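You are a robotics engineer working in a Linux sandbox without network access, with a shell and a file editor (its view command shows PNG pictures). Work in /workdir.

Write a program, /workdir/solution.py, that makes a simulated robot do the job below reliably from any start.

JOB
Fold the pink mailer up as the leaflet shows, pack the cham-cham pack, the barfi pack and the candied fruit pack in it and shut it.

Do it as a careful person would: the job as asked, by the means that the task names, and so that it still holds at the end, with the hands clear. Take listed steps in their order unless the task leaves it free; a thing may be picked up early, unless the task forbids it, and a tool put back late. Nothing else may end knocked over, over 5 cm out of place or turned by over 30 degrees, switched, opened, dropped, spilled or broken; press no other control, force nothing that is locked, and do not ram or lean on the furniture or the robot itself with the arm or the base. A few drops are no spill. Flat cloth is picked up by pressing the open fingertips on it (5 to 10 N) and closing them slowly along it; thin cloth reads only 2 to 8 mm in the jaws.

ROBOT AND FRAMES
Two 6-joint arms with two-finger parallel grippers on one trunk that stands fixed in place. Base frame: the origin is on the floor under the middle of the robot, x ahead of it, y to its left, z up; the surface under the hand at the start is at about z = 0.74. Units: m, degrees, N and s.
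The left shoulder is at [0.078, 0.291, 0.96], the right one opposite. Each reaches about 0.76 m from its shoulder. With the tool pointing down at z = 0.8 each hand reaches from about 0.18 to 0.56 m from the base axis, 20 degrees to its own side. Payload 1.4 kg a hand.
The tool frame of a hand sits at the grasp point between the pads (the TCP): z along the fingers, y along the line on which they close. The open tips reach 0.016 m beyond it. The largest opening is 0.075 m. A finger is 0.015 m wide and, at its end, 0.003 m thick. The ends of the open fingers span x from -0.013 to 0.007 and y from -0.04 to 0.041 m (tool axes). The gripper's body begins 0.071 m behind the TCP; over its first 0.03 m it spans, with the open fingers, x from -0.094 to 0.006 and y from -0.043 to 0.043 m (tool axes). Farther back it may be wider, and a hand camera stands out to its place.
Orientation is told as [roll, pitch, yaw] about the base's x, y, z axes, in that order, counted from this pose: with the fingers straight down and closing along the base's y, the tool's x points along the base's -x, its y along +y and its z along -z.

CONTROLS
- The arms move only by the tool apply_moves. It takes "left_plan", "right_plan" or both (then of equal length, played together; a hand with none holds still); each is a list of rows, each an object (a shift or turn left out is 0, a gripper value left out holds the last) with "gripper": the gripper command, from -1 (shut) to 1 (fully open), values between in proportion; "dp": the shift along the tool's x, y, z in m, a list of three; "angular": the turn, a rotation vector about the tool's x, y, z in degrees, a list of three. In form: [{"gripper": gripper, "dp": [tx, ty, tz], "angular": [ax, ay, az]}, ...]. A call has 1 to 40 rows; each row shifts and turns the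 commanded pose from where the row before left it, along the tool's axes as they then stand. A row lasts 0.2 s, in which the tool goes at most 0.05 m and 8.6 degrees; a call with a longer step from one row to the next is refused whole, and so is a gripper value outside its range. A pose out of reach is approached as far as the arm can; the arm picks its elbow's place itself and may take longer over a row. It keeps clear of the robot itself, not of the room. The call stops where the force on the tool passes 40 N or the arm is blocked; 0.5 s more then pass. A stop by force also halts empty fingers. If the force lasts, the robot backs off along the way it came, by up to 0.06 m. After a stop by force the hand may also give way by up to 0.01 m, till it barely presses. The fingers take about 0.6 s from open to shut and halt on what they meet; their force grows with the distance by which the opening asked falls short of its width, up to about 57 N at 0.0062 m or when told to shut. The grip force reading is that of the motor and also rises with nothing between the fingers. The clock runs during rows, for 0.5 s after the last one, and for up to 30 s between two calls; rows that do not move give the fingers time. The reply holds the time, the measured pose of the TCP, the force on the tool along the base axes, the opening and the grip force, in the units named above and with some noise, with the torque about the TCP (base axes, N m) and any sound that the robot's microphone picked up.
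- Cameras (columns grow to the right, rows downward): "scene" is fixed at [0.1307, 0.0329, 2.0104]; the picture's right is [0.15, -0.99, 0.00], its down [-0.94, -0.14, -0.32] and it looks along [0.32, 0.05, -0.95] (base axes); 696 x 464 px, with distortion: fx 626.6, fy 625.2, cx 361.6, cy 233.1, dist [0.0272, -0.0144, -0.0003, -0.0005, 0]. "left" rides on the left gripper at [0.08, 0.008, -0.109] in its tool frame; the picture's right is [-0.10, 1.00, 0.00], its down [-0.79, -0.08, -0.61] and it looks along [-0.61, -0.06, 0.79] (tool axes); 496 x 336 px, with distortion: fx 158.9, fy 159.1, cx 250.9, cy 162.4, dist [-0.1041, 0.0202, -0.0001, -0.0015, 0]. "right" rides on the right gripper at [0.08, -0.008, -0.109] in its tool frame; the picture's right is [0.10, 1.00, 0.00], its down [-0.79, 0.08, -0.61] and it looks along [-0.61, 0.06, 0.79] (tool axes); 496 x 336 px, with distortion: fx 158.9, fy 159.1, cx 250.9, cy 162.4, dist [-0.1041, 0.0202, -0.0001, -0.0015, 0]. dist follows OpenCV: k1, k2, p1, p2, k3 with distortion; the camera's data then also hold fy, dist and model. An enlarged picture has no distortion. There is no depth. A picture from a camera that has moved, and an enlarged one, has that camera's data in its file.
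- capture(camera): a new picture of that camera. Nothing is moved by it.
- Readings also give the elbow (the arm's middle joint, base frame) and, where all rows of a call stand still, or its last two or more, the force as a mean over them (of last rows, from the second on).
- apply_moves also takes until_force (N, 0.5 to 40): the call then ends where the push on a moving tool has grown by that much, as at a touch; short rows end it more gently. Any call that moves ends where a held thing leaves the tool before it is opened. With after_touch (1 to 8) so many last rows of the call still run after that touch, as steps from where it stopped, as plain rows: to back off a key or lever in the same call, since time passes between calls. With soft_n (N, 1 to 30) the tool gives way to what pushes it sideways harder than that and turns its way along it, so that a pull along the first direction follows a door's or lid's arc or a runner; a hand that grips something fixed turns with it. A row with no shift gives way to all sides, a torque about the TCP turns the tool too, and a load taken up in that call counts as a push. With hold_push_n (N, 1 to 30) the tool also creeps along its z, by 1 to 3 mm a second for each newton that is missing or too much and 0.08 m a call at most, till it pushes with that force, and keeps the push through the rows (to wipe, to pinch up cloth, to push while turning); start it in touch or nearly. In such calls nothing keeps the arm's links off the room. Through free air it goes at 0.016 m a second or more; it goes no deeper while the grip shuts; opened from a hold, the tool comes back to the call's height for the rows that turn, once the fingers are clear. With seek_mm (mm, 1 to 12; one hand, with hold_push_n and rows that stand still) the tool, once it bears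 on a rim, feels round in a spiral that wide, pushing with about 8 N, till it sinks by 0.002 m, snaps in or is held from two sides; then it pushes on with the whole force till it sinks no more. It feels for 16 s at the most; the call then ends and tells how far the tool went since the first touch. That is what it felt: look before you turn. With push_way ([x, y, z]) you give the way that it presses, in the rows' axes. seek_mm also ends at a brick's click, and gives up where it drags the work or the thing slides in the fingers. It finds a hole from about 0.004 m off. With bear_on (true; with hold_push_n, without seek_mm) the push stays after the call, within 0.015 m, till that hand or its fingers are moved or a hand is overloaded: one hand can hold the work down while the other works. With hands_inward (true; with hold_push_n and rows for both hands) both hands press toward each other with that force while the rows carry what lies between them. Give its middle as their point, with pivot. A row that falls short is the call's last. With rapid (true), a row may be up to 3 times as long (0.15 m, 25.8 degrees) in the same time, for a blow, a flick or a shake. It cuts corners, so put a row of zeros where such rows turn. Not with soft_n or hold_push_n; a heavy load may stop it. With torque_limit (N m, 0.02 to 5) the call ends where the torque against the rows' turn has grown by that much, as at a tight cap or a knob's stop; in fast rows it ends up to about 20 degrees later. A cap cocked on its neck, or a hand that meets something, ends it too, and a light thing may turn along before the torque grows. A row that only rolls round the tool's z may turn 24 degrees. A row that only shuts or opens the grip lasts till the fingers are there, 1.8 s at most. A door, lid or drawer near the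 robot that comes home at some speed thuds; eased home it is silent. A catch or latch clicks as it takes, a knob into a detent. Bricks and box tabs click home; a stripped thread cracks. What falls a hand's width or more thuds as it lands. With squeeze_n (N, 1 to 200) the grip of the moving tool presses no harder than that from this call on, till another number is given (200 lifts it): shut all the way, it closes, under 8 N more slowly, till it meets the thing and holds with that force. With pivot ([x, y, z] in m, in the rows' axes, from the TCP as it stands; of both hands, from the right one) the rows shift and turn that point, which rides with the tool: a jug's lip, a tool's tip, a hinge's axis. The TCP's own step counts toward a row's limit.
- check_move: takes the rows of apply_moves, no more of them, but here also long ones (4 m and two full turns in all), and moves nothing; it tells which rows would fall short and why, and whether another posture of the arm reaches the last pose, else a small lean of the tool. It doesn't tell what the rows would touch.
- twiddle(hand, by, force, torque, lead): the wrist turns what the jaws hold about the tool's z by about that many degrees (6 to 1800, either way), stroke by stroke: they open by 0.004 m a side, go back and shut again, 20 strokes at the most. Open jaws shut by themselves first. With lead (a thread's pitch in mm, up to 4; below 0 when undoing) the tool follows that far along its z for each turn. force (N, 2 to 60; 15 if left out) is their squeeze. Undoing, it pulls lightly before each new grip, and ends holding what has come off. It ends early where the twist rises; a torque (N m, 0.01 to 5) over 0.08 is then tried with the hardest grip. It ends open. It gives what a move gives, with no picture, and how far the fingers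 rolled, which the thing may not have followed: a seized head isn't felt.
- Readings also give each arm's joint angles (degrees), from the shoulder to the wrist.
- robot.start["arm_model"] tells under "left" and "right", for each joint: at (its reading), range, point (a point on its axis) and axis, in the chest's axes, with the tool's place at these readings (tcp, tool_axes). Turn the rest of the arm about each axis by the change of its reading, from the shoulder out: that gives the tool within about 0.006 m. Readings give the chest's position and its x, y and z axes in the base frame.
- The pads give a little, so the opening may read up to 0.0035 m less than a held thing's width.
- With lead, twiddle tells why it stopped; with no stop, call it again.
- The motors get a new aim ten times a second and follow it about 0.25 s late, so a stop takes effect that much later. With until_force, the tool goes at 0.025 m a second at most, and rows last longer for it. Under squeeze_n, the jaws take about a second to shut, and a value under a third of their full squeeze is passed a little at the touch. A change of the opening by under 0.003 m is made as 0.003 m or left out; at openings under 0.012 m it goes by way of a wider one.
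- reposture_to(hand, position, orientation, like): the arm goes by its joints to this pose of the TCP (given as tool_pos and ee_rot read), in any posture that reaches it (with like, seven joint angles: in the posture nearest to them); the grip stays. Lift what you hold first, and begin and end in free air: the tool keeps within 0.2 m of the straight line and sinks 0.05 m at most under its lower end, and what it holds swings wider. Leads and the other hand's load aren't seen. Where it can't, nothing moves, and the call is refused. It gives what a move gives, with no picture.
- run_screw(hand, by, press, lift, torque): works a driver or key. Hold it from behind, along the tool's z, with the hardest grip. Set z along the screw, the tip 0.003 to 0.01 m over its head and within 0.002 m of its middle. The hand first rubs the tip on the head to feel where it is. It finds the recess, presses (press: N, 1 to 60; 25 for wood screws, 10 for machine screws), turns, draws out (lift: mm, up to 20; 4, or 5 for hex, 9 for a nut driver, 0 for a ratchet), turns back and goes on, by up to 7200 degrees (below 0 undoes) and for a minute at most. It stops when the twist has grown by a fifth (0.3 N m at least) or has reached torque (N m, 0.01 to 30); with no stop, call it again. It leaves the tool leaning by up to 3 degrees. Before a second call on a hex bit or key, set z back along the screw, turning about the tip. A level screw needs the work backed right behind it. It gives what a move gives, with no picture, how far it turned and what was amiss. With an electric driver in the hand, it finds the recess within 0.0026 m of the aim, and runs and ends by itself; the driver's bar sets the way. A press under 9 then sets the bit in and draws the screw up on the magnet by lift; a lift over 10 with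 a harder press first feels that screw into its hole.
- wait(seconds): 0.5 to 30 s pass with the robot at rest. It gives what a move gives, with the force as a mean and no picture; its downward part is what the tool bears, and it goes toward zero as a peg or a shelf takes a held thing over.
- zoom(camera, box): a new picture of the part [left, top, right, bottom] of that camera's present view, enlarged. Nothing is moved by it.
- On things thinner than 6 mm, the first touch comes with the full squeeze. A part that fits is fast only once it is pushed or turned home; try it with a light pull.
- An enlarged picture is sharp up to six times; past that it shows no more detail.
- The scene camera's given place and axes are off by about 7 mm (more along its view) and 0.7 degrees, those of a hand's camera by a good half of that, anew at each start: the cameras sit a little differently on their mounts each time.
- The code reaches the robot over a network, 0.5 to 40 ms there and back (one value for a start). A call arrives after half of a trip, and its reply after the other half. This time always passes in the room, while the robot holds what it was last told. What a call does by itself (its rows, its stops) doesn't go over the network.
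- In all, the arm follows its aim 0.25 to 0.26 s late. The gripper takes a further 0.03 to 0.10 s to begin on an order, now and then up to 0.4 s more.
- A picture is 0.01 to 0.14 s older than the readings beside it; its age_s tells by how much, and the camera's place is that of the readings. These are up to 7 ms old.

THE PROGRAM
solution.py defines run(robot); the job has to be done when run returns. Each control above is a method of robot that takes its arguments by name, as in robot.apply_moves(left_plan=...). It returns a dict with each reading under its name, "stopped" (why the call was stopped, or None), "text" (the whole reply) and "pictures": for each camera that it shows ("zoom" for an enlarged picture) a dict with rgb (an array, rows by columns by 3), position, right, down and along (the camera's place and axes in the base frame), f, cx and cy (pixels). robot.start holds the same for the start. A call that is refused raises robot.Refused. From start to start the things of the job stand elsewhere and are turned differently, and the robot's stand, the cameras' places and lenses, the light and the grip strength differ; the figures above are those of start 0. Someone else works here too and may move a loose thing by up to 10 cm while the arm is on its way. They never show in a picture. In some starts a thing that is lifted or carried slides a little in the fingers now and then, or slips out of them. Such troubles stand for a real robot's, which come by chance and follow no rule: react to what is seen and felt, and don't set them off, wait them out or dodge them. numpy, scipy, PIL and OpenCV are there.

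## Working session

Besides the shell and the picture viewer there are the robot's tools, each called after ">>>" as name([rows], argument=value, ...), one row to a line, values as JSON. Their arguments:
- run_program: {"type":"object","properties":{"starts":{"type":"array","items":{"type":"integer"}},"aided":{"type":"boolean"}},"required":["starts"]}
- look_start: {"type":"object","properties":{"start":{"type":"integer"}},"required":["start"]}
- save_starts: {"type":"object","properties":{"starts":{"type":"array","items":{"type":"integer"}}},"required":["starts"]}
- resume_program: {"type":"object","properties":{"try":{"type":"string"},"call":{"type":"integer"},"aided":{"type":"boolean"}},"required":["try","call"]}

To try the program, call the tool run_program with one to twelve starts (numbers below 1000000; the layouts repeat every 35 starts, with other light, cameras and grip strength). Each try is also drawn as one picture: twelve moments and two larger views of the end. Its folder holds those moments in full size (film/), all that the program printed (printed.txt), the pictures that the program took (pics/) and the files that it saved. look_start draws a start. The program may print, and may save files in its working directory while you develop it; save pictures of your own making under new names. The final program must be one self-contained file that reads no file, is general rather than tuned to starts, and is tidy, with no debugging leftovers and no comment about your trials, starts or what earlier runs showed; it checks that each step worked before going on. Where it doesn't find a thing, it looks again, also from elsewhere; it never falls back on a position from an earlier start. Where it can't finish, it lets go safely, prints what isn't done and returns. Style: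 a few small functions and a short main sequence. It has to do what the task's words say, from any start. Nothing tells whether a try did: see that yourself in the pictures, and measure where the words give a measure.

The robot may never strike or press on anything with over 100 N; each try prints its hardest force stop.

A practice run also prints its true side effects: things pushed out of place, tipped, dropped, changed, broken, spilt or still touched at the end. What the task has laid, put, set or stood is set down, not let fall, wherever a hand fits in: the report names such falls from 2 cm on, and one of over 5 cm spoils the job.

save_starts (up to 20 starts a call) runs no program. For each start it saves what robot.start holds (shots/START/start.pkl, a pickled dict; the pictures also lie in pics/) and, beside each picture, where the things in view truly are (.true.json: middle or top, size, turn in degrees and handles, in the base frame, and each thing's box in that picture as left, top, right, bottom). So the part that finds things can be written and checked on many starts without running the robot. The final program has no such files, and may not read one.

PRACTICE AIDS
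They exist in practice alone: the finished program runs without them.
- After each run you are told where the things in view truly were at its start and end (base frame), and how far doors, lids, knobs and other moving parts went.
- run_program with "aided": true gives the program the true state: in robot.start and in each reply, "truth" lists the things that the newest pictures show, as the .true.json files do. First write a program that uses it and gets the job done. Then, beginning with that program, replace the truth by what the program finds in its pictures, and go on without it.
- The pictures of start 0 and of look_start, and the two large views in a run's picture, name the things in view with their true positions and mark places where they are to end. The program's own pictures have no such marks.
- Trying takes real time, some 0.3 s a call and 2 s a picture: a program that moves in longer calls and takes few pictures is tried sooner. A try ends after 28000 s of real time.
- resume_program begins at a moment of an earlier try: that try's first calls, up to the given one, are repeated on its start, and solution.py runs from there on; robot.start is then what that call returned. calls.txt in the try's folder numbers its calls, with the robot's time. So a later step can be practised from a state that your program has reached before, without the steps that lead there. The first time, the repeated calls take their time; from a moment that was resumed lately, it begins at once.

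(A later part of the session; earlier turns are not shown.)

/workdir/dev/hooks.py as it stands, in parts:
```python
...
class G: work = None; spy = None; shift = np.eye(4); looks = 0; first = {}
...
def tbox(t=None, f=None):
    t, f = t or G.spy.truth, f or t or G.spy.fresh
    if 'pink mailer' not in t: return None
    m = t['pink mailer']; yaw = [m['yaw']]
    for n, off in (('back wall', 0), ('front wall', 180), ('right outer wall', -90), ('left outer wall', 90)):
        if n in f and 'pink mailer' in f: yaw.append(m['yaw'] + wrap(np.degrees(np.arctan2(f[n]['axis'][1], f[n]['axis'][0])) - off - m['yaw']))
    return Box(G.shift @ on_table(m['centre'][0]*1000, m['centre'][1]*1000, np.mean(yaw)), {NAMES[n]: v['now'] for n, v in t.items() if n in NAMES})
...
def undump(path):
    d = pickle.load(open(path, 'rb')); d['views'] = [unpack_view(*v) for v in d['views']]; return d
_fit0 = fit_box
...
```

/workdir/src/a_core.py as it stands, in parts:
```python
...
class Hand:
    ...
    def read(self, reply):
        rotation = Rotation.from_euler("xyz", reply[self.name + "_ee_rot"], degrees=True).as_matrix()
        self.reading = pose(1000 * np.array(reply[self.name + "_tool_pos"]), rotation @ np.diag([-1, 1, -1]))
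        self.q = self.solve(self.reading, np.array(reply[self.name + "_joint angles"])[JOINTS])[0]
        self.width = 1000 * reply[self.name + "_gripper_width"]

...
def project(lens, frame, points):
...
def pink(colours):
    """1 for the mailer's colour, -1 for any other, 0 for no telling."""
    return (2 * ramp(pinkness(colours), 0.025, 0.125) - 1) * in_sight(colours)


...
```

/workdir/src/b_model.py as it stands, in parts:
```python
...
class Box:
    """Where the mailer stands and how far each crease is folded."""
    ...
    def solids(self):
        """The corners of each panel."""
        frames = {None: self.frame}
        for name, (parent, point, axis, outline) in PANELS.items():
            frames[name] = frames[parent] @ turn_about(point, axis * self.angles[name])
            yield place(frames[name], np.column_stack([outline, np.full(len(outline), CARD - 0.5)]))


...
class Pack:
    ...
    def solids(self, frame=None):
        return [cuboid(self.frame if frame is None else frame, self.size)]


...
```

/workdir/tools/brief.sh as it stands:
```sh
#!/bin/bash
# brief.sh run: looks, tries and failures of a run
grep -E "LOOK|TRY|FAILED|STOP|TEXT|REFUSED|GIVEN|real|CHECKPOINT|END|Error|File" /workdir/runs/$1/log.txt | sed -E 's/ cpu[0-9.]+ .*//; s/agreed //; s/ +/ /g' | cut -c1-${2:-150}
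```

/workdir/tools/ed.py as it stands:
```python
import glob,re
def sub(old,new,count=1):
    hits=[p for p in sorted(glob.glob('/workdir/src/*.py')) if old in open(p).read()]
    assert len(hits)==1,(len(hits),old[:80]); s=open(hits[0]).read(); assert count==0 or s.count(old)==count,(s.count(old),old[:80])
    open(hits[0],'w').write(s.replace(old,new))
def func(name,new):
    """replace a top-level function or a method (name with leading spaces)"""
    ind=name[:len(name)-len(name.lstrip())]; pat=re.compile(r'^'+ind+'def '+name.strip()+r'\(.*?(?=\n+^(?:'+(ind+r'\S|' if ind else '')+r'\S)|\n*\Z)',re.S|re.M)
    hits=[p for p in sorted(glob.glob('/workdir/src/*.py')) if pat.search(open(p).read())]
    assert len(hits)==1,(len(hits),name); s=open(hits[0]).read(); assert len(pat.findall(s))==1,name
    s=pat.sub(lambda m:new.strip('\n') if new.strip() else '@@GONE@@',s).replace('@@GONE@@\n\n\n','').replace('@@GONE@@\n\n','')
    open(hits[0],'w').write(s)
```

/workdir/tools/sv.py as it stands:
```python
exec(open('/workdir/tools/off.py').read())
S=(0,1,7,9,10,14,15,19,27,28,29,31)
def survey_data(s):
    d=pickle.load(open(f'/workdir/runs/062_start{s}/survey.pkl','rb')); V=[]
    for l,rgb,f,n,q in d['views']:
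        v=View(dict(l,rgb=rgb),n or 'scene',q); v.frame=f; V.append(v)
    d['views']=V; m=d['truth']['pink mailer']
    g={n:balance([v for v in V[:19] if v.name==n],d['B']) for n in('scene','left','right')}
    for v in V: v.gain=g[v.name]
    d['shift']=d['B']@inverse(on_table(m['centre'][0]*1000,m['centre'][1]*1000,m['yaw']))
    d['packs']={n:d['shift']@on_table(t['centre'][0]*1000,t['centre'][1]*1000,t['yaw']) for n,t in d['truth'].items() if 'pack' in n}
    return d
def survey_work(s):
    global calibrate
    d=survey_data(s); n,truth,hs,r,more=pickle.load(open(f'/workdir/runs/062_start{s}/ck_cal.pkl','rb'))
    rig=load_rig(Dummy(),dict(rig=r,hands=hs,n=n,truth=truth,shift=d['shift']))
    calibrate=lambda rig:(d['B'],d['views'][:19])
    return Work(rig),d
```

>>> run_program(starts=[34,7,19,1,31,27], aided=true)

```text
start 34: the program ran to its end; ended at 694 s after 317 calls; force stops 0; side effects: none; picture: runs/065_start34/film.png
truly, at the start (base frame, m): pink mailer middle [0.412, -0.018, 0.741], turned -97.0 degrees; cham-cham pack middle [0.368, -0.308, 0.752], turned -166.0 degrees; pink mailer inside top [0.416, -0.018, 0.743], turned -97.0 degrees; barfi pack middle [0.47, 0.261, 0.75], turned 16.0 degrees; candied fruit pack middle [0.538, -0.327, 0.75], turned 36.0 degrees; pink mailer left front ear middle [0.347, 0.099, 0.741], turned to -0.0 degrees (shut 90.0, open 0.0); pink mailer front wall middle [0.333, -0.007, 0.741], turned to 0.0 degrees (shut 90.0, open 0.0); pink mailer left outer wall middle [0.427, 0.099, 0.741], turned to -0.0 degrees (shut 90.0, open 0.0); pink mailer left wall top middle [0.431, 0.131, 0.741], turned to -0.0 degrees (shut 90.0, open 0.0); pink mailer left inner wall middle [0.435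, 0.162, 0.741], turned to -0.0 degrees (shut 90.0, open 0.0); pink mailer right front ear middle [0.321, -0.114, 0.741], turned to -0.0 degrees (shut 90.0, open 0.0); pink mailer left back ear middle [0.504, 0.079, 0.741], turned to 0.0 degrees (shut 90.0, open 0.0); pink mailer right inner wall middle [0.39, -0.197, 0.741], turned to -0.0 degrees (shut 90.0, open 0.0); pink mailer right wall top middle [0.394, -0.166, 0.741], turned to -0.0 degrees (shut 90.0, open 0.0); pink mailer right outer wall middle [0.398, -0.134, 0.741], turned to -0.0 degrees (shut 90.0, open 0.0); pink mailer back wall middle [0.492, -0.028, 0.741], turned to -0.0 degrees (shut 90.0, open 0.0)
truly, at the end (base frame, m): pink mailer right wall top middle [0.466, -0.089, 0.799], turned to 92.4 degrees (shut 90.0, open 0.0); pink mailer left wall top middle [0.471, 0.081, 0.799], turned to 93.1 degrees (shut 90.0, open 0.0); pink mailer right outer wall middle [0.465, -0.092, 0.771], turned to 89.5 degrees (shut 90.0, open 0.0); pink mailer left outer wall middle [0.471, 0.085, 0.771], turned to 89.5 degrees (shut 90.0, open 0.0); pink mailer right lid wing middle [0.467, -0.08, 0.776], turned to 91.3 degrees (shut 90.0, open 0.0); pink mailer right inner wall middle [0.466, -0.085, 0.771], turned to 86.9 degrees (shut 90.0, open 0.0); pink mailer left lid wing middle [0.472, 0.072, 0.776], turned to 92.6 degrees (shut 90.0, open 0.0); pink mailer left inner wall middle [0.471, 0.078, 0.771], turned to 86.2 degrees (shut 90.0, open 0.0); brass pillar sleeve middle [0.424, -0.427, 0.789], turned -90.0 degrees; pink mailer lid middle [0.469, -0.004, 0.797], turned to 91.4 degrees (shut 90.0, open 0.0); steel leg sleeve middle [0.372, -0.427, 0.773], turned -90.0 degrees; pink mailer front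 wall middle [0.417, -0.002, 0.77], turned to 89.1 degrees (shut 90.0, open 0.0); brass pillar sleeve middle [0.424, -0.482, 0.789], turned -90.0 degrees; steel leg sleeve middle [0.372, -0.482, 0.773], turned -90.0 degrees; peg board middle [0.398, -0.507, 0.754], turned -90.0 degrees; brass pillar sleeve middle [0.424, -0.537, 0.789], turned -90.0 degrees
truly, parts that move: pink mailer left front ear turns from 90 (shut) to 0 (open) degrees: -0 at the start, -18.4 to 153.5 on the way, 89.4 at the end; pink mailer front wall turns from 90 (shut) to 0 (open) degrees: 0 at the start, 0 to 143 on the way, 89.1 at the end; pink mailer left outer wall turns from 90 (shut) to 0 (open) degrees: -0 at the start, -0 to 90.3 on the way, 89.5 at the end; pink mailer left wall top turns from 90 (shut) to 0 (open) degrees: -0 at the start, -0 to 98.1 on the way, 93.1 at the end; pink mailer left inner wall turns from 90 (shut) to 0 (open) degrees: -0 at the start, -0 to 110.4 on the way, 86.2 at the end; pink mailer right front ear turns from 90 (shut) to 0 (open) degrees: -0 at the start, -18.4 to 154.5 on the way, 89.4 at the end; pink mailer left back ear turns from 90 (shut) to 0 (open) degrees: 0 at the start, 0 to 165.4 on the way, 89.5 at the end; pink mailer right inner wall turns from 90 (shut) to 0 (open) degrees: -0 at the start, -0 to 110.6 on the way, 86.9 at the end

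start 7: the program ran to its end; ended at 235 s after 163 calls; force stops 0; side effects: none; picture: runs/065_start7/film.png
truly, at the start (base frame, m): pink mailer middle [0.303, -0.181, 0.741], turned -62.0 degrees; cham-cham pack middle [0.28, -0.388, 0.752], turned 30.0 degrees; pink mailer inside top [0.307, -0.179, 0.743], turned -62.0 degrees; barfi pack middle [0.349, 0.21, 0.75], turned 77.0 degrees; candied fruit pack middle [0.522, -0.27, 0.75], turned -12.0 degrees; pink mailer left wall top middle [0.232, -0.049, 0.741], turned to -0.0 degrees (shut 90.0, open 0.0); pink mailer left inner wall middle [0.217, -0.021, 0.741], turned to -0.0 degrees (shut 90.0, open 0.0); pink mailer left back ear middle [0.322, -0.049, 0.741], turned to 0.0 degrees (shut 90.0, open 0.0); pink mailer left outer wall middle [0.248, -0.078, 0.741], turned to -0.0 degrees (shut 90.0, open 0.0); brass pillar sleeve middle [0.324, -0.477, 0.789], turned -90.0 degrees; pink mailer left lid wing middle [0.398, -0.019, 0.741], turned to 0.0 degrees (shut 90.0, open 0.0); steel leg sleeve middle [0.272, -0.477, 0.773], turned -90.0 degrees; pink mailer right front ear middle [0.285, -0.313, 0.741], turned to -0.0 degrees (shut 90.0, open 0.0); pink mailer right inner wall middle [0.389, -0.341, 0.741], turned to -0.0 degrees (shut 90.0, open 0.0); pink mailer right wall top middle [0.374, -0.313, 0.741], turned to -0.0 degrees (shut 90.0, open 0.0); pink mailer left front ear middle [0.183, -0.124, 0.741], turned to -0.0 degrees (shut 90.0, open 0.0)
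truly, at the end (base frame, m): pink mailer middle [0.322, -0.009, 0.742], turned -56.0 degrees; cham-cham pack middle [0.28, -0.388, 0.752], turned 30.0 degrees; pink mailer inside top [0.325, -0.007, 0.743], turned -56.0 degrees; barfi pack middle [0.347, 0.276, 0.75], turned 16.0 degrees; candied fruit pack middle [0.522, -0.27, 0.75], turned -12.0 degrees; pink mailer right front ear middle [0.317, -0.142, 0.742], turned to 0.0 degrees (shut 90.0, open 0.0); pink mailer left lid wing middle [0.399, 0.162, 0.742], turned to 0.0 degrees (shut 90.0, open 0.0); pink mailer right wall top middle [0.406, -0.133, 0.742], turned to 0.0 degrees (shut 90.0, open 0.0); pink mailer right inner wall middle [0.424, -0.159, 0.742], turned to 0.0 degrees (shut 90.0, open 0.0); pink mailer left back ear middle [0.327, 0.124, 0.741], turned to 0.0 degrees (shut 90.0, open 0.0); pink mailer right outer wall middle [0.388, -0.106, 0.742], turned to 0.0 degrees (shut 90.0, open 0.0); pink mailer left wall top middle [0.238, 0.115, 0.742], turned to -0.0 degrees (shut 90.0, open 0.0); pink mailer left inner wall middle [0.22, 0.141, 0.742], turned to -0.0 degrees (shut 90.0, open 0.0); pink mailer left outer wall middle [0.256, 0.088, 0.742], turned to 0.0 degrees (shut 90.0, open 0.0); pink mailer front wall middle [0.256, -0.054, 0.742], turned to 0.0 degrees (shut 90.0, open 0.0); pink mailer lid middle [0.454, 0.08, 0.742], turned to 0.0 degrees (shut 90.0, open 0.0)
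truly, parts that move: pink mailer left wall top turns from 90 (shut) to 0 (open) degrees: -0 at the start, -0 to -0 on the way, -0 at the end; pink mailer left inner wall turns from 90 (shut) to 0 (open) degrees: -0 at the start, -0 to -0 on the way, -0 at the end; pink mailer left back ear turns from 90 (shut) to 0 (open) degrees: 0 at the start, 0 to 0 on the way, 0 at the end; pink mailer left outer wall turns from 90 (shut) to 0 (open) degrees: -0 at the start, -0 to -0 on the way, 0 at the end; pink mailer left lid wing turns from 90 (shut) to 0 (open) degrees: 0 at the start, 0 to 0 on the way, 0 at the end; pink mailer right front ear turns from 90 (shut) to 0 (open) degrees: -0 at the start, -0 to -0 on the way, 0 at the end; pink mailer right inner wall turns from 90 (shut) to 0 (open) degrees: -0 at the start, -0 to -0 on the way, 0 at the end; pink mailer right wall top turns from 90 (shut) to 0 (open) degrees: -0 at the start, -0 to -0 on the way, 0 at the end
given up: the front wall does not stay up

start 19: the program ran to its end; ended at 342 s after 141 calls; force stops 0; side effects: none; picture: runs/065_start19/film.png
truly, at the start (base frame, m): pink mailer middle [0.476, 0.055, 0.741], turned -90.0 degrees; cham-cham pack middle [0.571, -0.272, 0.752], turned 71.0 degrees; pink mailer inside top [0.48, 0.055, 0.743], turned -90.0 degrees; barfi pack middle [0.612, 0.261, 0.75], turned -177.0 degrees; candied fruit pack middle [0.652, -0.146, 0.75], turned 18.0 degrees; pink mailer left front ear middle [0.398, 0.163, 0.741], turned to -0.0 degrees (shut 90.0, open 0.0); pink mailer front wall middle [0.396, 0.056, 0.741], turned to 0.0 degrees (shut 90.0, open 0.0); steel leg sleeve middle [0.422, -0.487, 0.773], turned -90.0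 degrees; steel leg sleeve middle [0.422, -0.432, 0.773], turned -90.0 degrees; press spindle middle [0.448, -0.542, 0.786], turned 90.0 degrees; steel leg sleeve middle [0.422, -0.377, 0.773], turned -90.0 degrees; brass pillar sleeve middle [0.474, -0.487, 0.789], turned -90.0 degrees; brass pillar sleeve middle [0.474, -0.432, 0.789], turned -90.0 degrees; pink mailer left outer wall middle [0.477, 0.173, 0.741], turned to -0.0 degrees (shut 90.0, open 0.0); brass pillar sleeve middle [0.474, -0.377, 0.789], turned -90.0 degrees; pink mailer left wall top middle [0.477, 0.205, 0.741], turned to -0.0 degrees (shut 90.0, open 0.0)
truly, at the end (base frame, m): pink mailer middle [0.409, 0.0, 0.742], turned -88.0 degrees; cham-cham pack middle [0.571, -0.272, 0.752], turned 71.0 degrees; pink mailer inside top [0.413, 0.001, 0.743], turned -88.0 degrees; barfi pack middle [0.612, 0.261, 0.75], turned -177.0 degrees; candied fruit pack middle [0.618, -0.154, 0.75], turned 49.0 degrees; pink mailer right inner wall middle [0.416, -0.181, 0.742], turned to -0.0 degrees (shut 90.0, open 0.0); pink mailer right front ear middle [0.354, -0.109, 0.768], turned to -0.8 degrees (shut 90.0, open 0.0); pink mailer right wall top middle [0.415, -0.149, 0.742], turned to 0.0 degrees (shut 90.0, open 0.0); pink mailer left inner wall middle [0.402, 0.182, 0.742], turned to 0.0 degrees (shut 90.0, open 0.0); pink mailer left wall top middle [0.403, 0.15, 0.742], turned to -0.0 degrees (shut 90.0, open 0.0); pink mailer left front ear middle [0.346, 0.105, 0.768], turned to -0.8 degrees (shut 90.0, open 0.0); pink mailer right outer wall middle [0.414, -0.117, 0.742], turned to 0.0 degrees (shut 90.0, open 0.0); pink mailer left outer wall middle [0.405, 0.118, 0.742], turned to 0.0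 degrees (shut 90.0, open 0.0); pink mailer right back ear middle [0.492, -0.104, 0.742], turned to 0.0 degrees (shut 90.0, open 0.0); brass pillar sleeve middle [0.474, -0.377, 0.789], turned -90.0 degrees; pink mailer left back ear middle [0.484, 0.111, 0.742], turned to 0.0 degrees (shut 90.0, open 0.0)
truly, parts that move: pink mailer left front ear turns from 90 (shut) to 0 (open) degrees: -0 at the start, -14.3 to -0 on the way, -0.8 at the end; pink mailer front wall turns from 90 (shut) to 0 (open) degrees: 0 at the start, 0 to 141.7 on the way, 74.7 at the end; pink mailer left outer wall turns from 90 (shut) to 0 (open) degrees: -0 at the start, -0 to 0.1 on the way, 0 at the end; pink mailer left wall top turns from 90 (shut) to 0 (open) degrees: -0 at the start, -0 to -0 on the way, -0 at the end; pink mailer left inner wall turns from 90 (shut) to 0 (open) degrees: -0 at the start, -0 to -0 on the way, 0 at the end; pink mailer right inner wall turns from 90 (shut) to 0 (open) degrees: -0 at the start, -0 to -0 on the way, -0 at the end; pink mailer right wall top turns from 90 (shut) to 0 (open) degrees: -0 at the start, -0 to -0 on the way, 0 at the end; pink mailer right outer wall turns from 90 (shut) to 0 (open) degrees: -0 at the start, -0 to 0.1 on the way, 0 at the end
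given up: the front wall does not stay up

start 1: the program ran to its end; ended at 785 s after 394 calls; force stops 0; side effects: none; picture: runs/065_start1/film.png
truly, at the start (base frame, m): pink mailer middle [0.416, 0.039, 0.741], turned 130.0 degrees; cham-cham pack middle [0.424, -0.27, 0.752], turned -25.0 degrees; pink mailer inside top [0.412, 0.036, 0.743], turned 130.0 degrees; barfi pack middle [0.391, 0.291, 0.75], turned -166.0 degrees; candied fruit pack middle [0.472, -0.183, 0.75], turned 164.0 degrees; pink mailer right wall top middle [0.319, 0.154, 0.741], turned to -0.0 degrees (shut 90.0, open 0.0); pink mailer right outer wall middle [0.34, 0.129, 0.741], turned to -0.0 degrees (shut 90.0, open 0.0); pink mailer right inner wall middle [0.299, 0.178, 0.741], turned to -0.0 degrees (shut 90.0, open 0.0); pink mailer left lid wing middle [0.356, -0.139, 0.741], turned to 0.0 degrees (shut 90.0, open 0.0); pink mailer right back ear middle [0.286, 0.071, 0.741], turned to 0.0 degrees (shut 90.0, open 0.0); pink mailer tuck flap middle [0.236, -0.112, 0.741], turned to -0.0 degrees (shut 90.0, open 0.0); pink mailer lid middle [0.293, -0.063, 0.741], turned to -0.0 degrees (shut 90.0, open 0.0); pink mailer right front ear middle [0.407, 0.172, 0.741], turned to -0.0 degrees (shut 90.0, open 0.0); pink mailer left back ear middle [0.424, -0.094, 0.741], turned to 0.0 degrees (shut 90.0, open 0.0); pink mailer back wall middle [0.354, -0.013, 0.741], turned to -0.0 degrees (shut 90.0, open 0.0); pink mailer right lid wing middle [0.23, 0.012, 0.741], turned to 0.0 degrees (shut 90.0, open 0.0)
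truly, at the end (base frame, m): pink mailer middle [0.378, -0.005, 0.741], turned -85.0 degrees; cham-cham pack middle [0.389, -0.013, 0.755], turned 95.0 degrees; pink mailer inside top [0.382, -0.004, 0.743], turned -85.0 degrees; barfi pack middle [0.38, 0.025, 0.777], turned 94.0 degrees; candied fruit pack middle [0.517, -0.242, 0.75], turned -165.0 degrees; brass pillar sleeve middle [0.324, -0.377, 0.789], turned -90.0 degrees; brass pillar sleeve middle [0.324, -0.432, 0.789], turned -90.0 degrees; steel leg sleeve middle [0.272, -0.377, 0.773], turned -90.0 degrees; brass pillar sleeve middle [0.324, -0.487, 0.789], turned -90.0 degrees; steel leg sleeve middle [0.272, -0.432, 0.773], turned -90.0 degrees; pink mailer left lid wing middle [0.424, 0.098, 0.85], turned to -1.4 degrees (shut 90.0, open 0.0); pink mailer right lid wing middle [0.439, -0.098, 0.85], turned to 0.8 degrees (shut 90.0, open 0.0); green cradle middle [0.489, -0.477, 0.746], turned -90.0 degrees; peg board middle [0.298, -0.457, 0.754], turned -90.0 degrees; steel leg sleeve middle [0.272, -0.487, 0.773], turned -90.0 degrees; press spindle middle [0.298, -0.542, 0.786], turned 90.0 degrees
truly, parts that move: pink mailer right wall top turns from 90 (shut) to 0 (open) degrees: -0 at the start, -0 to 93.9 on the way, 92.3 at the end; pink mailer right outer wall turns from 90 (shut) to 0 (open) degrees: -0 at the start, -0 to 90.3 on the way, 89.5 at the end; pink mailer right inner wall turns from 90 (shut) to 0 (open) degrees: -0 at the start, -0 to 111.5 on the way, 87 at the end; pink mailer left lid wing turns from 90 (shut) to 0 (open) degrees: 0 at the start, -1.8 to 0.3 on the way, -1.4 at the end; pink mailer right back ear turns from 90 (shut) to 0 (open) degrees: 0 at the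 start, 0 to 159.5 on the way, 89.4 at the end; pink mailer tuck flap turns from 90 (shut) to 0 (open) degrees: -0 at the start, -0.8 to -0 on the way, -0.8 at the end; pink mailer lid turns from 90 (shut) to 0 (open) degrees: -0 at the start, -2.7 to -0 on the way, -1.7 at the end; pink mailer right front ear turns from 90 (shut) to 0 (open) degrees: -0 at the start, -14.6 to 155.7 on the way, 89.4 at the end
given up: the barfi pack could not be put in

start 31: the program ran to its end; ended at 577 s after 259 calls; force stops 0; side effects: none; picture: runs/065_start31/film.png
truly, at the start (base frame, m): pink mailer middle [0.444, 0.133, 0.741], turned -84.0 degrees; cham-cham pack middle [0.395, -0.177, 0.752], turned 145.0 degrees; pink mailer inside top [0.448, 0.133, 0.743], turned -84.0 degrees; barfi pack middle [0.357, 0.395, 0.75], turned 11.0 degrees; candied fruit pack middle [0.612, -0.038, 0.75], turned 61.0 degrees; pink mailer left front ear middle [0.354, 0.231, 0.741], turned to -0.0 degrees (shut 90.0, open 0.0); pink mailer left outer wall middle [0.431, 0.25, 0.741], turned to -0.0 degrees (shut 90.0, open 0.0); pink mailer left wall top middle [0.428, 0.282, 0.741], turned to -0.0 degrees (shut 90.0, open 0.0); pink mailer left inner wall middle [0.425, 0.313, 0.741], turned to -0.0 degrees (shut 90.0, open 0.0); pink mailer front wall middle [0.364, 0.125, 0.741], turned to 0.0 degrees (shut 90.0, open 0.0); pink mailer right front ear middle [0.376, 0.018, 0.741], turned to -0.0 degrees (shut 90.0, open 0.0); pink mailer left back ear middle [0.511, 0.248, 0.741], turned to 0.0 degrees (shut 90.0, open 0.0); pink mailer right wall top middle [0.459, -0.016, 0.741], turned to -0.0 degrees (shut 90.0, open 0.0); pink mailer right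 outer wall middle [0.456, 0.016, 0.741], turned to -0.0 degrees (shut 90.0, open 0.0); pink mailer right inner wall middle [0.463, -0.047, 0.741], turned to -0.0 degrees (shut 90.0, open 0.0); pink mailer back wall middle [0.524, 0.141, 0.741], turned to -0.0 degrees (shut 90.0, open 0.0)
truly, at the end (base frame, m): pink mailer middle [0.381, 0.071, 0.741], turned -88.0 degrees; cham-cham pack middle [0.527, -0.198, 0.752], turned 115.0 degrees; pink mailer inside top [0.385, 0.071, 0.743], turned -88.0 degrees; barfi pack middle [0.357, 0.395, 0.75], turned 11.0 degrees; candied fruit pack middle [0.683, -0.071, 0.75], turned 56.0 degrees; pink mailer right inner wall middle [0.385, -0.028, 0.805], turned to 71.8 degrees (shut 90.0, open 0.0); pink mailer right wall top middle [0.385, -0.054, 0.791], turned to 33.8 degrees (shut 90.0, open 0.0); pink mailer left inner wall middle [0.375, 0.252, 0.742], turned to -0.0 degrees (shut 90.0, open 0.0); pink mailer right front ear middle [0.351, -0.016, 0.772], turned to 88.6 degrees (shut 90.0, open 0.0); pink mailer right outer wall middle [0.385, -0.036, 0.765], turned to 52.0 degrees (shut 90.0, open 0.0); pink mailer left front ear middle [0.345, 0.154, 0.772], turned to 91.2 degrees (shut 90.0, open 0.0); pink mailer left wall top middle [0.376, 0.22, 0.742], turned to 0.1 degrees (shut 90.0, open 0.0); pink mailer left back ear middle [0.431, 0.159, 0.777], turned to 85.6 degrees (shut 90.0, open 0.0); brass pillar sleeve middle [0.424, -0.277, 0.789], turned -90.0 degrees; steel leg sleeve middle [0.372, -0.277, 0.773], turned -90.0 degrees; pink mailer left lid wing middle [0.511, 0.17, 0.812], turned to -29.4 degrees (shut 90.0, open 0.0)
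truly, parts that move: pink mailer left front ear turns from 90 (shut) to 0 (open) degrees: -0 at the start, -20.4 to 154 on the way, 91.2 at the end; pink mailer left outer wall turns from 90 (shut) to 0 (open) degrees: -0 at the start, -0 to 7.6 on the way, 0 at the end; pink mailer left wall top turns from 90 (shut) to 0 (open) degrees: -0 at the start, -0 to 0.2 on the way, 0.1 at the end; pink mailer left inner wall turns from 90 (shut) to 0 (open) degrees: -0 at the start, -0 to -0 on the way, -0 at the end; pink mailer front wall turns from 90 (shut) to 0 (open) degrees: 0 at the start, 0 to 143.7 on the way, 81.8 at the end; pink mailer right front ear turns from 90 (shut) to 0 (open) degrees: -0 at the start, -20.4 to 154.5 on the way, 88.6 at the end; pink mailer left back ear turns from 90 (shut) to 0 (open) degrees: 0 at the start, 0 to 164.7 on the way, 85.6 at the end; pink mailer right wall top turns from 90 (shut) to 0 (open) degrees: -0 at the start, -0 to 60.4 on the way, 33.8 at the end
given up: the right side has come undone

start 27: the program ran to its end; ended at 256 s after 126 calls; force stops 0; side effects: none; picture: runs/065_start27/film.png
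truly, at the start (base frame, m): pink mailer middle [0.518, 0.027, 0.741], turned 71.0 degrees; cham-cham pack middle [0.423, -0.301, 0.752], turned 31.0 degrees; pink mailer inside top [0.514, 0.028, 0.743], turned 71.0 degrees; barfi pack middle [0.43, 0.266, 0.75], turned 34.0 degrees; candied fruit pack middle [0.73, -0.209, 0.75], turned -157.0 degrees; pink mailer tuck flap middle [0.297, 0.105, 0.741], turned to -0.0 degrees (shut 90.0, open 0.0); pink mailer lid middle [0.367, 0.08, 0.741], turned to -0.0 degrees (shut 90.0, open 0.0); pink mailer left inner wall middle [0.458, -0.144, 0.741], turned to -0.0 degrees (shut 90.0, open 0.0); pink mailer right lid wing middle [0.4, 0.172, 0.741], turned to 0.0 degrees (shut 90.0, open 0.0); pink mailer left wall top middle [0.468, -0.115, 0.741], turned to -0.0 degrees (shut 90.0, open 0.0); pink mailer left back ear middle [0.408, -0.048, 0.741], turned to 0.0 degrees (shut 90.0, open 0.0); pink mailer left lid wing middle [0.335, -0.013, 0.741], turned to 0.0 degrees (shut 90.0, open 0.0); pink mailer left outer wall middle [0.479, -0.084, 0.741], turned to -0.0 degrees (shut 90.0, open 0.0); pink mailer back wall middle [0.442, 0.053, 0.741], turned to -0.0 degrees (shut 90.0, open 0.0); pink mailer right back ear middle [0.479, 0.154, 0.741], turned to 0.0 degrees (shut 90.0, open 0.0); pink mailer left front ear middle [0.557, -0.101, 0.741], turned to -0.0 degrees (shut 90.0, open 0.0)
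truly, at the end (base frame, m): pink mailer middle [0.412, -0.002, 0.741], turned -83.0 degrees; cham-cham pack middle [0.423, -0.301, 0.752], turned 31.0 degrees; pink mailer inside top [0.416, -0.002, 0.743], turned -83.0 degrees; barfi pack middle [0.426, 0.294, 0.75], turned 4.0 degrees; candied fruit pack middle [0.663, -0.212, 0.75], turned -157.0 degrees; pink mailer right inner wall middle [0.434, -0.182, 0.742], turned to -0.0 degrees (shut 90.0, open 0.0); pink mailer right wall top middle [0.43, -0.151, 0.742], turned to 0.0 degrees (shut 90.0, open 0.0); pink mailer left inner wall middle [0.39, 0.178, 0.742], turned to 0.0 degrees (shut 90.0, open 0.0); pink mailer left wall top middle [0.393, 0.146, 0.742], turned to 0.0 degrees (shut 90.0, open 0.0); pink mailer right outer wall middle [0.426, -0.119, 0.742], turned to 0.0 degrees (shut 90.0, open 0.0); pink mailer left back ear middle [0.477, 0.114, 0.742], turned to 0.1 degrees (shut 90.0, open 0.0); pink mailer left outer wall middle [0.397, 0.114, 0.741], turned to -0.0 degrees (shut 90.0, open 0.0); pink mailer right back ear middle [0.504, -0.099, 0.742], turned to 0.1 degrees (shut 90.0, open 0.0); pink mailer right front ear middle [0.347, -0.119, 0.742], turned to 0.0 degrees (shut 90.0, open 0.0); pink mailer left lid wing middle [0.558, 0.115, 0.742], turned to 0.1 degrees (shut 90.0, open 0.0); pink mailer left front ear middle [0.32, 0.095, 0.742], turned to 0.0 degrees (shut 90.0, open 0.0)
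truly, parts that move: pink mailer tuck flap turns from 90 (shut) to 0 (open) degrees: -0 at the start, -0 to -0 on the way, -0 at the end; pink mailer lid turns from 90 (shut) to 0 (open) degrees: -0 at the start, -0 to -0 on the way, 0 at the end; pink mailer left inner wall turns from 90 (shut) to 0 (open) degrees: -0 at the start, -0 to -0 on the way, 0 at the end; pink mailer right lid wing turns from 90 (shut) to 0 (open) degrees: 0 at the start, 0 to 0.1 on the way, 0.1 at the end; pink mailer left wall top turns from 90 (shut) to 0 (open) degrees: -0 at the start, -0 to -0 on the way, 0 at the end; pink mailer left back ear turns from 90 (shut) to 0 (open) degrees: 0 at the start, 0 to 0.1 on the way, 0.1 at the end; pink mailer left lid wing turns from 90 (shut) to 0 (open) degrees: 0 at the start, 0 to 0.1 on the way, 0.1 at the end; pink mailer left outer wall turns from 90 (shut) to 0 (open) degrees: -0 at the start, -0 to -0 on the way, -0 at the end
given up: the mailer could not be moved into place
```

```bash
cd /workdir; tools/brief.sh 065_start7 220 | head -14; echo; tools/brief.sh 065_start19 | sed -n 4,30p; echo;  tools/brief.sh 065_start27 | grep -v TRY | head -24
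```

```text
CHECKPOINT make_room call 32 t 35.0 cpu6
TRY set_aside barfi pack [355 280 y17]
CHECKPOINT fold_front call 42 t 57.4 cpu7
LOOK #45 0.97 [305 -180 y-62] moved [ 0. -0.5 0.2] err [-0. -0.5 0.2]
TRY drag
LOOK #52 0.97 [325 -35 y-58] moved [ 28.7 -19.5 -1.9] err [-1.1 2.7 0.2]
TRY drag
LOOK #59 0.97 [326 -6 y-56] moved [ 5. -2.5 0.1] err [-1.3 2.7 0.1]
TRY pry_front
 TEXT 61 right hand out of reach, approached as far as the arm can: row 10 (row 10: the arm would meet the robot's body; short by 0.008 m and 1.0 degrees)
 TEXT 62 right hand out of reach, approached as far as the arm can: row 1 (row 1: the arm would meet the robot's body; short by 0.016 m and 3.0 degrees)
 TEXT 63 right hand out of reach, approached as far as the arm can: row 1 (row 1: the arm would meet the robot's body; short by 0.023 m and 4.0 degrees)
 TEXT 64 right hand out of reach, approached as far as the arm can: row 1 (row 1: the arm would meet the robot's body; short by 0.031 m and 6.0 degrees)
FAILED pry_front Failed right hand out of reach, approached as far as the arm can: row 1 (row 1: the arm would meet the robot's body; short by 0.031 m and 6.0 deg

LOOK #45 0.98 [480 57 y-90] moved [-1. 1. 0.1] err [-1. 1. 0.2]
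TRY drag
LOOK #52 0.99 [421 12 y-90] moved [-11.2 17. -3.5] err [0.8 0.2 0.2]
TRY drag
LOOK #59 0.98 [407 2 y-88] moved [-2. 2.2 -2. ] err [ 1.1 -0.9 0.3]
TRY pry_front
LOOK #68 0.98 [410 3 y-88] moved [-0.5 3. 0. ] err [ 0.4 -0.9 -0.1] F23/10
TRY pry_front
LOOK #77 0.98 [412 3 y-88] moved [-0.2 1.5 0. ] err [ 0.2 -0.4 -0.1] F26/20
TRY push_front
LOOK #87 0.97 [413 2 y-88] moved [1. 1. 0.] err [ 1.2 0.6 -0.1] F26/84
TRY push_front
LOOK #97 0.98 [412 1 y-88] moved [ 1. -0.5 0.2] err [1.2 0.1 0.1] F28/75
TRY push_front
LOOK #107 0.98 [413 2 y-88] moved [-0.5 0.5 -0.1] err [ 0.7 0.6 -0. ] F26/76
TRY push_front
LOOK #117 0.98 [412 2 y-88] moved [-0.2 -0.2 0.1] err [0.4 0.4 0.1] F26/76
TRY push_front
LOOK #127 0.98 [412 2 y-88] moved [ 0. -0.8 0. ] err [ 0.4 -0.4 0.1] F29/76
TRY push_front
LOOK #137 0.98 [412 1 y-88] moved [1.2 0.5 0. ] err [0.7 0.2 0.1] F24/75
GIVEN UP 137 the front wall does not stay up | run:1808 > fold_front:1303
real 390.56 cpu 21.35

CHECKPOINT make_room call 32 t 34.6 cpu7
LOOK #39 0.97 [514 25 y70] moved [-0. 0.5 0. ] err [-0. 0.5 0.3]
LOOK #46 0.97 [515 25 y70] moved [ 0.5 -0.8 0. ] err [ 0.5 -0.2 0.3]
CHECKPOINT fold_front call 56 t 90.4 cpu10
LOOK #59 0.97 [515 25 y70] moved [-0.5 0. 0.1] err [ 0. -0.2 0.4]
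LOOK #66 0.97 [501 -39 y42] moved [ 35. -10.5 23.5] err [ 0.8 -1.2 0.6]
LOOK #73 0.98 [484 -51 y24] moved [34.5 -8.5 24.6] err [ 0.2 -1. 0.3]
LOOK #80 0.97 [467 -52 y4] moved [43. 7. 35.] err [ 1. -0.9 0.2]
LOOK #87 0.98 [453 -45 y-10] moved [33.8 10.5 30.9] err [ 0.7 -0.3 0.3]
LOOK #94 0.98 [442 -38 y-23] moved [25.8 11.8 24.8] err [1. 0.7 0.3]
LOOK #101 0.98 [429 -33 y-38] moved [17.5 7. 16.8] err [0.5 0.7 0.5]
LOOK #108 0.98 [417 -18 y-66] moved [18.8 10.8 20. ] err [0. 0.7 0.5]
LOOK #115 0.98 [412 -7 y-78] moved [7. 6.2 8.1] err [-0.6 0.3 0.7]
LOOK #122 0.98 [410 -4 y-83] moved [4. 4.2 3. ] err [0.7 0.9 0.7]
GIVEN UP 122 the mailer could not be moved into place | run:1808 > fold_front:1296 > bring:1220
real 284.57 cpu 16.26
```

```bash
cd /workdir; grep -A5 "TRY drag" runs/065_start27/log.txt | sed -n 1,20p | cut -c1-130; grep -A4 "TRY drag" runs/065_start1/log.txt | sed -n 1,12p | cut -c1-130; cat > tools/lk.py <<'E'
# lk.py files...: views of looks with the fitted (green) and true (blue) mailer
exec(open('/workdir/tools/off.py').read())
import sys
def draw(im,v,solids,c):
    for p in solids:
        p=np.vstack([np.linspace(a,b,6) for a,b in zip(p,np.roll(p,-1,0))]); cv2.polylines(im,[np.int32(project(v.lens,v.frame,p)*16)],True,c,1,cv2.LINE_AA,4)
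if __name__=='__main__':
    ims=[]
    for f in sys.argv[2:]:
        d=undump('/workdir/runs/'+f); G.shift=d['shift']; t=tbox(d['truth'],d['fresh'])
        for v in d['views']:
            im=v.rgb.copy()
            if sys.argv[1]=='fit': b,a=_fit0(d['views'],Box(d['frame'],d['angles']),d['names']); draw(im,v,b.solids(),(0,255,0))
            if sys.argv[1]=='ev': im=np.uint8(np.dstack([127+127*pink(v.image*v.gain)]*3))
            ims.append(cv2.resize(im,(496,336)))
    while len(ims)%4 and len(ims)>2: ims.append(ims[0]*0)
    k=min(4,len(ims)); cv2.imwrite('/workdir/view/a.jpg',np.vstack([np.hstack(ims[i:i+k]) for i in range(0,len(ims),k)])[...,::-1])
E
python3 tools/lk.py fit 065_start19/look_087.pkl 065_start19/look_068.pkl
```

```text
TRY drag
#60 t100 slide:945 l[63 74 24] e[-1 2 -1] r1 w0.0 r[-61 -58 23] e[-1 1 -2] r0 w0.0 | [515 25 y70] 
#61 t101 slide:946 l[63 75 5] e[-1 3 0] r1 w0.0 r[-61 -58 5] e[-1 1 0] r0 w0.0 | [515 25 y70] 
#62 t107 slide:947 l[62 62 6] e[-3 -1 2] r1 w0.0 r[-103 -7 6] e[-1 -3 1] r1 w0.0 | [499 -38 y41] 
#63 t109 slide:949 l[64 59 55] e[-1 -5 1] r1 w0.0 r[-103 -8 55] e[-1 -3 0] r1 w0.0 | [499 -38 y41] 
#64 t113 look:870 l[99 180 232] e[1 -2 2] r1 w0.0 r[-125 -75 229] e[1 -1 -1] r0 w0.0 | [499 -38 y41] 
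--
TRY drag
#67 t118 slide:945 l[31 93 24] e[-4 1 -1] r0 w0.0 r[-26 -77 23] e[-2 1 -1] r0 w0.0 | [499 -38 y41] 
#68 t120 slide:946 l[32 94 5] e[-3 2 1] r1 w0.0 r[-27 -77 4] e[-2 1 -1] r0 w0.0 | [499 -38 y41] 
#69 t124 slide:947 l[43 89 6] e[-4 -4 1] r1 w0.0 r[-83 -37 6] e[-2 -4 1] r1 w0.0 | [483 -50 y24] 
#70 t126 slide:949 l[44 90 55] e[-3 -2 1] r1 w0.0 r[-80 -37 54] e[1 -4 0] r1 w0.0 | [483 -50 y24] 
#71 t130 look:870 l[55 209 229] e[1 0 -1] r0 w0.0 r[-81 -104 230] e[0 -1 0] r0 w0.0 | [483 -50 y24] 
--
TRY drag
#74 t136 slide:945 l[-6 101 23] e[-4 2 -1] r1 w0.0 r[11 -82 23] e[-2 -1 -2] r0 w0.0 | [483 -50 y24] 
#75 t137 slide:946 l[-5 100 5] e[-3 1 1] r1 w0.0 r[11 -82 4] e[-2 -1 -1] r0 w0.0 | [483 -50 y24] 
#76 t143 slide:947 l[17 100 6] e[-5 -3 1] r1 w0.0 r[-73 -53 6] e[0 -4 1] r1 w0.0 | [466 -51 y4] 
#77 t145 slide:949 l[20 100 55] e[-1 -4 1] r1 w0.0 r[-72 -52 55] e[2 -3 0] r1 w0.0 | [466 -51 y4] 
#78 t149 look:870 l[-5 218 231] e[2 2 1] r0 w0.0 r[-28 -124 230] e[1 -1 0] r0 w0.0 | [466 -51 y4] 
TRY drag
#66 t101 slide:945 l[31 -74 26] e[-2 2 1] r0 w0.0 r[-38 90 25] e[2 1 0] r0 w0.0 | [419 38 y130] 
#67 t102 slide:946 l[33 -74 5] e[0 2 0] r0 w0.0 r[-39 91 3] e[1 2 -1] r1 w0.0 | [419 38 y130] 
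#68 t108 slide:947 l[86 -35 5] e[2 -3 1] r1 w0.0 r[-55 76 4] e[4 -2 -1] r1 w0.0 | [440 60 y154] 
#69 t110 slide:949 l[81 -33 56] e[-2 -2 1] r1 w0.0 r[-58 76 55] e[1 -2 0] r1 w0.0 | [440 61 y154] 
--
TRY drag
#73 t119 slide:945 l[-4 -81 24] e[0 1 -1] r0 w0.0 r[-11 98 24] e[3 0 -1] r0 w0.0 | [440 61 y154] 
#74 t121 slide:946 l[-3 -81 5] e[1 1 0] r1 w0.0 r[-11 99 3] e[2 1 -1] r1 w0.0 | [440 61 y154] 
#75 t125 slide:947 l[47 -64 5] e[-3 -3 1] r1 w0.0 r[-30 99 4] e[3 0 -1] r1 w0.0 | [419 62 y175] 
#76 t128 slide:949 l[48 -62 54] e[-1 -2 0] r1 w0.0 r[-34 99 55] e[-1 -1 0] r1 w0.0 | [419 62 y175] 
--
```

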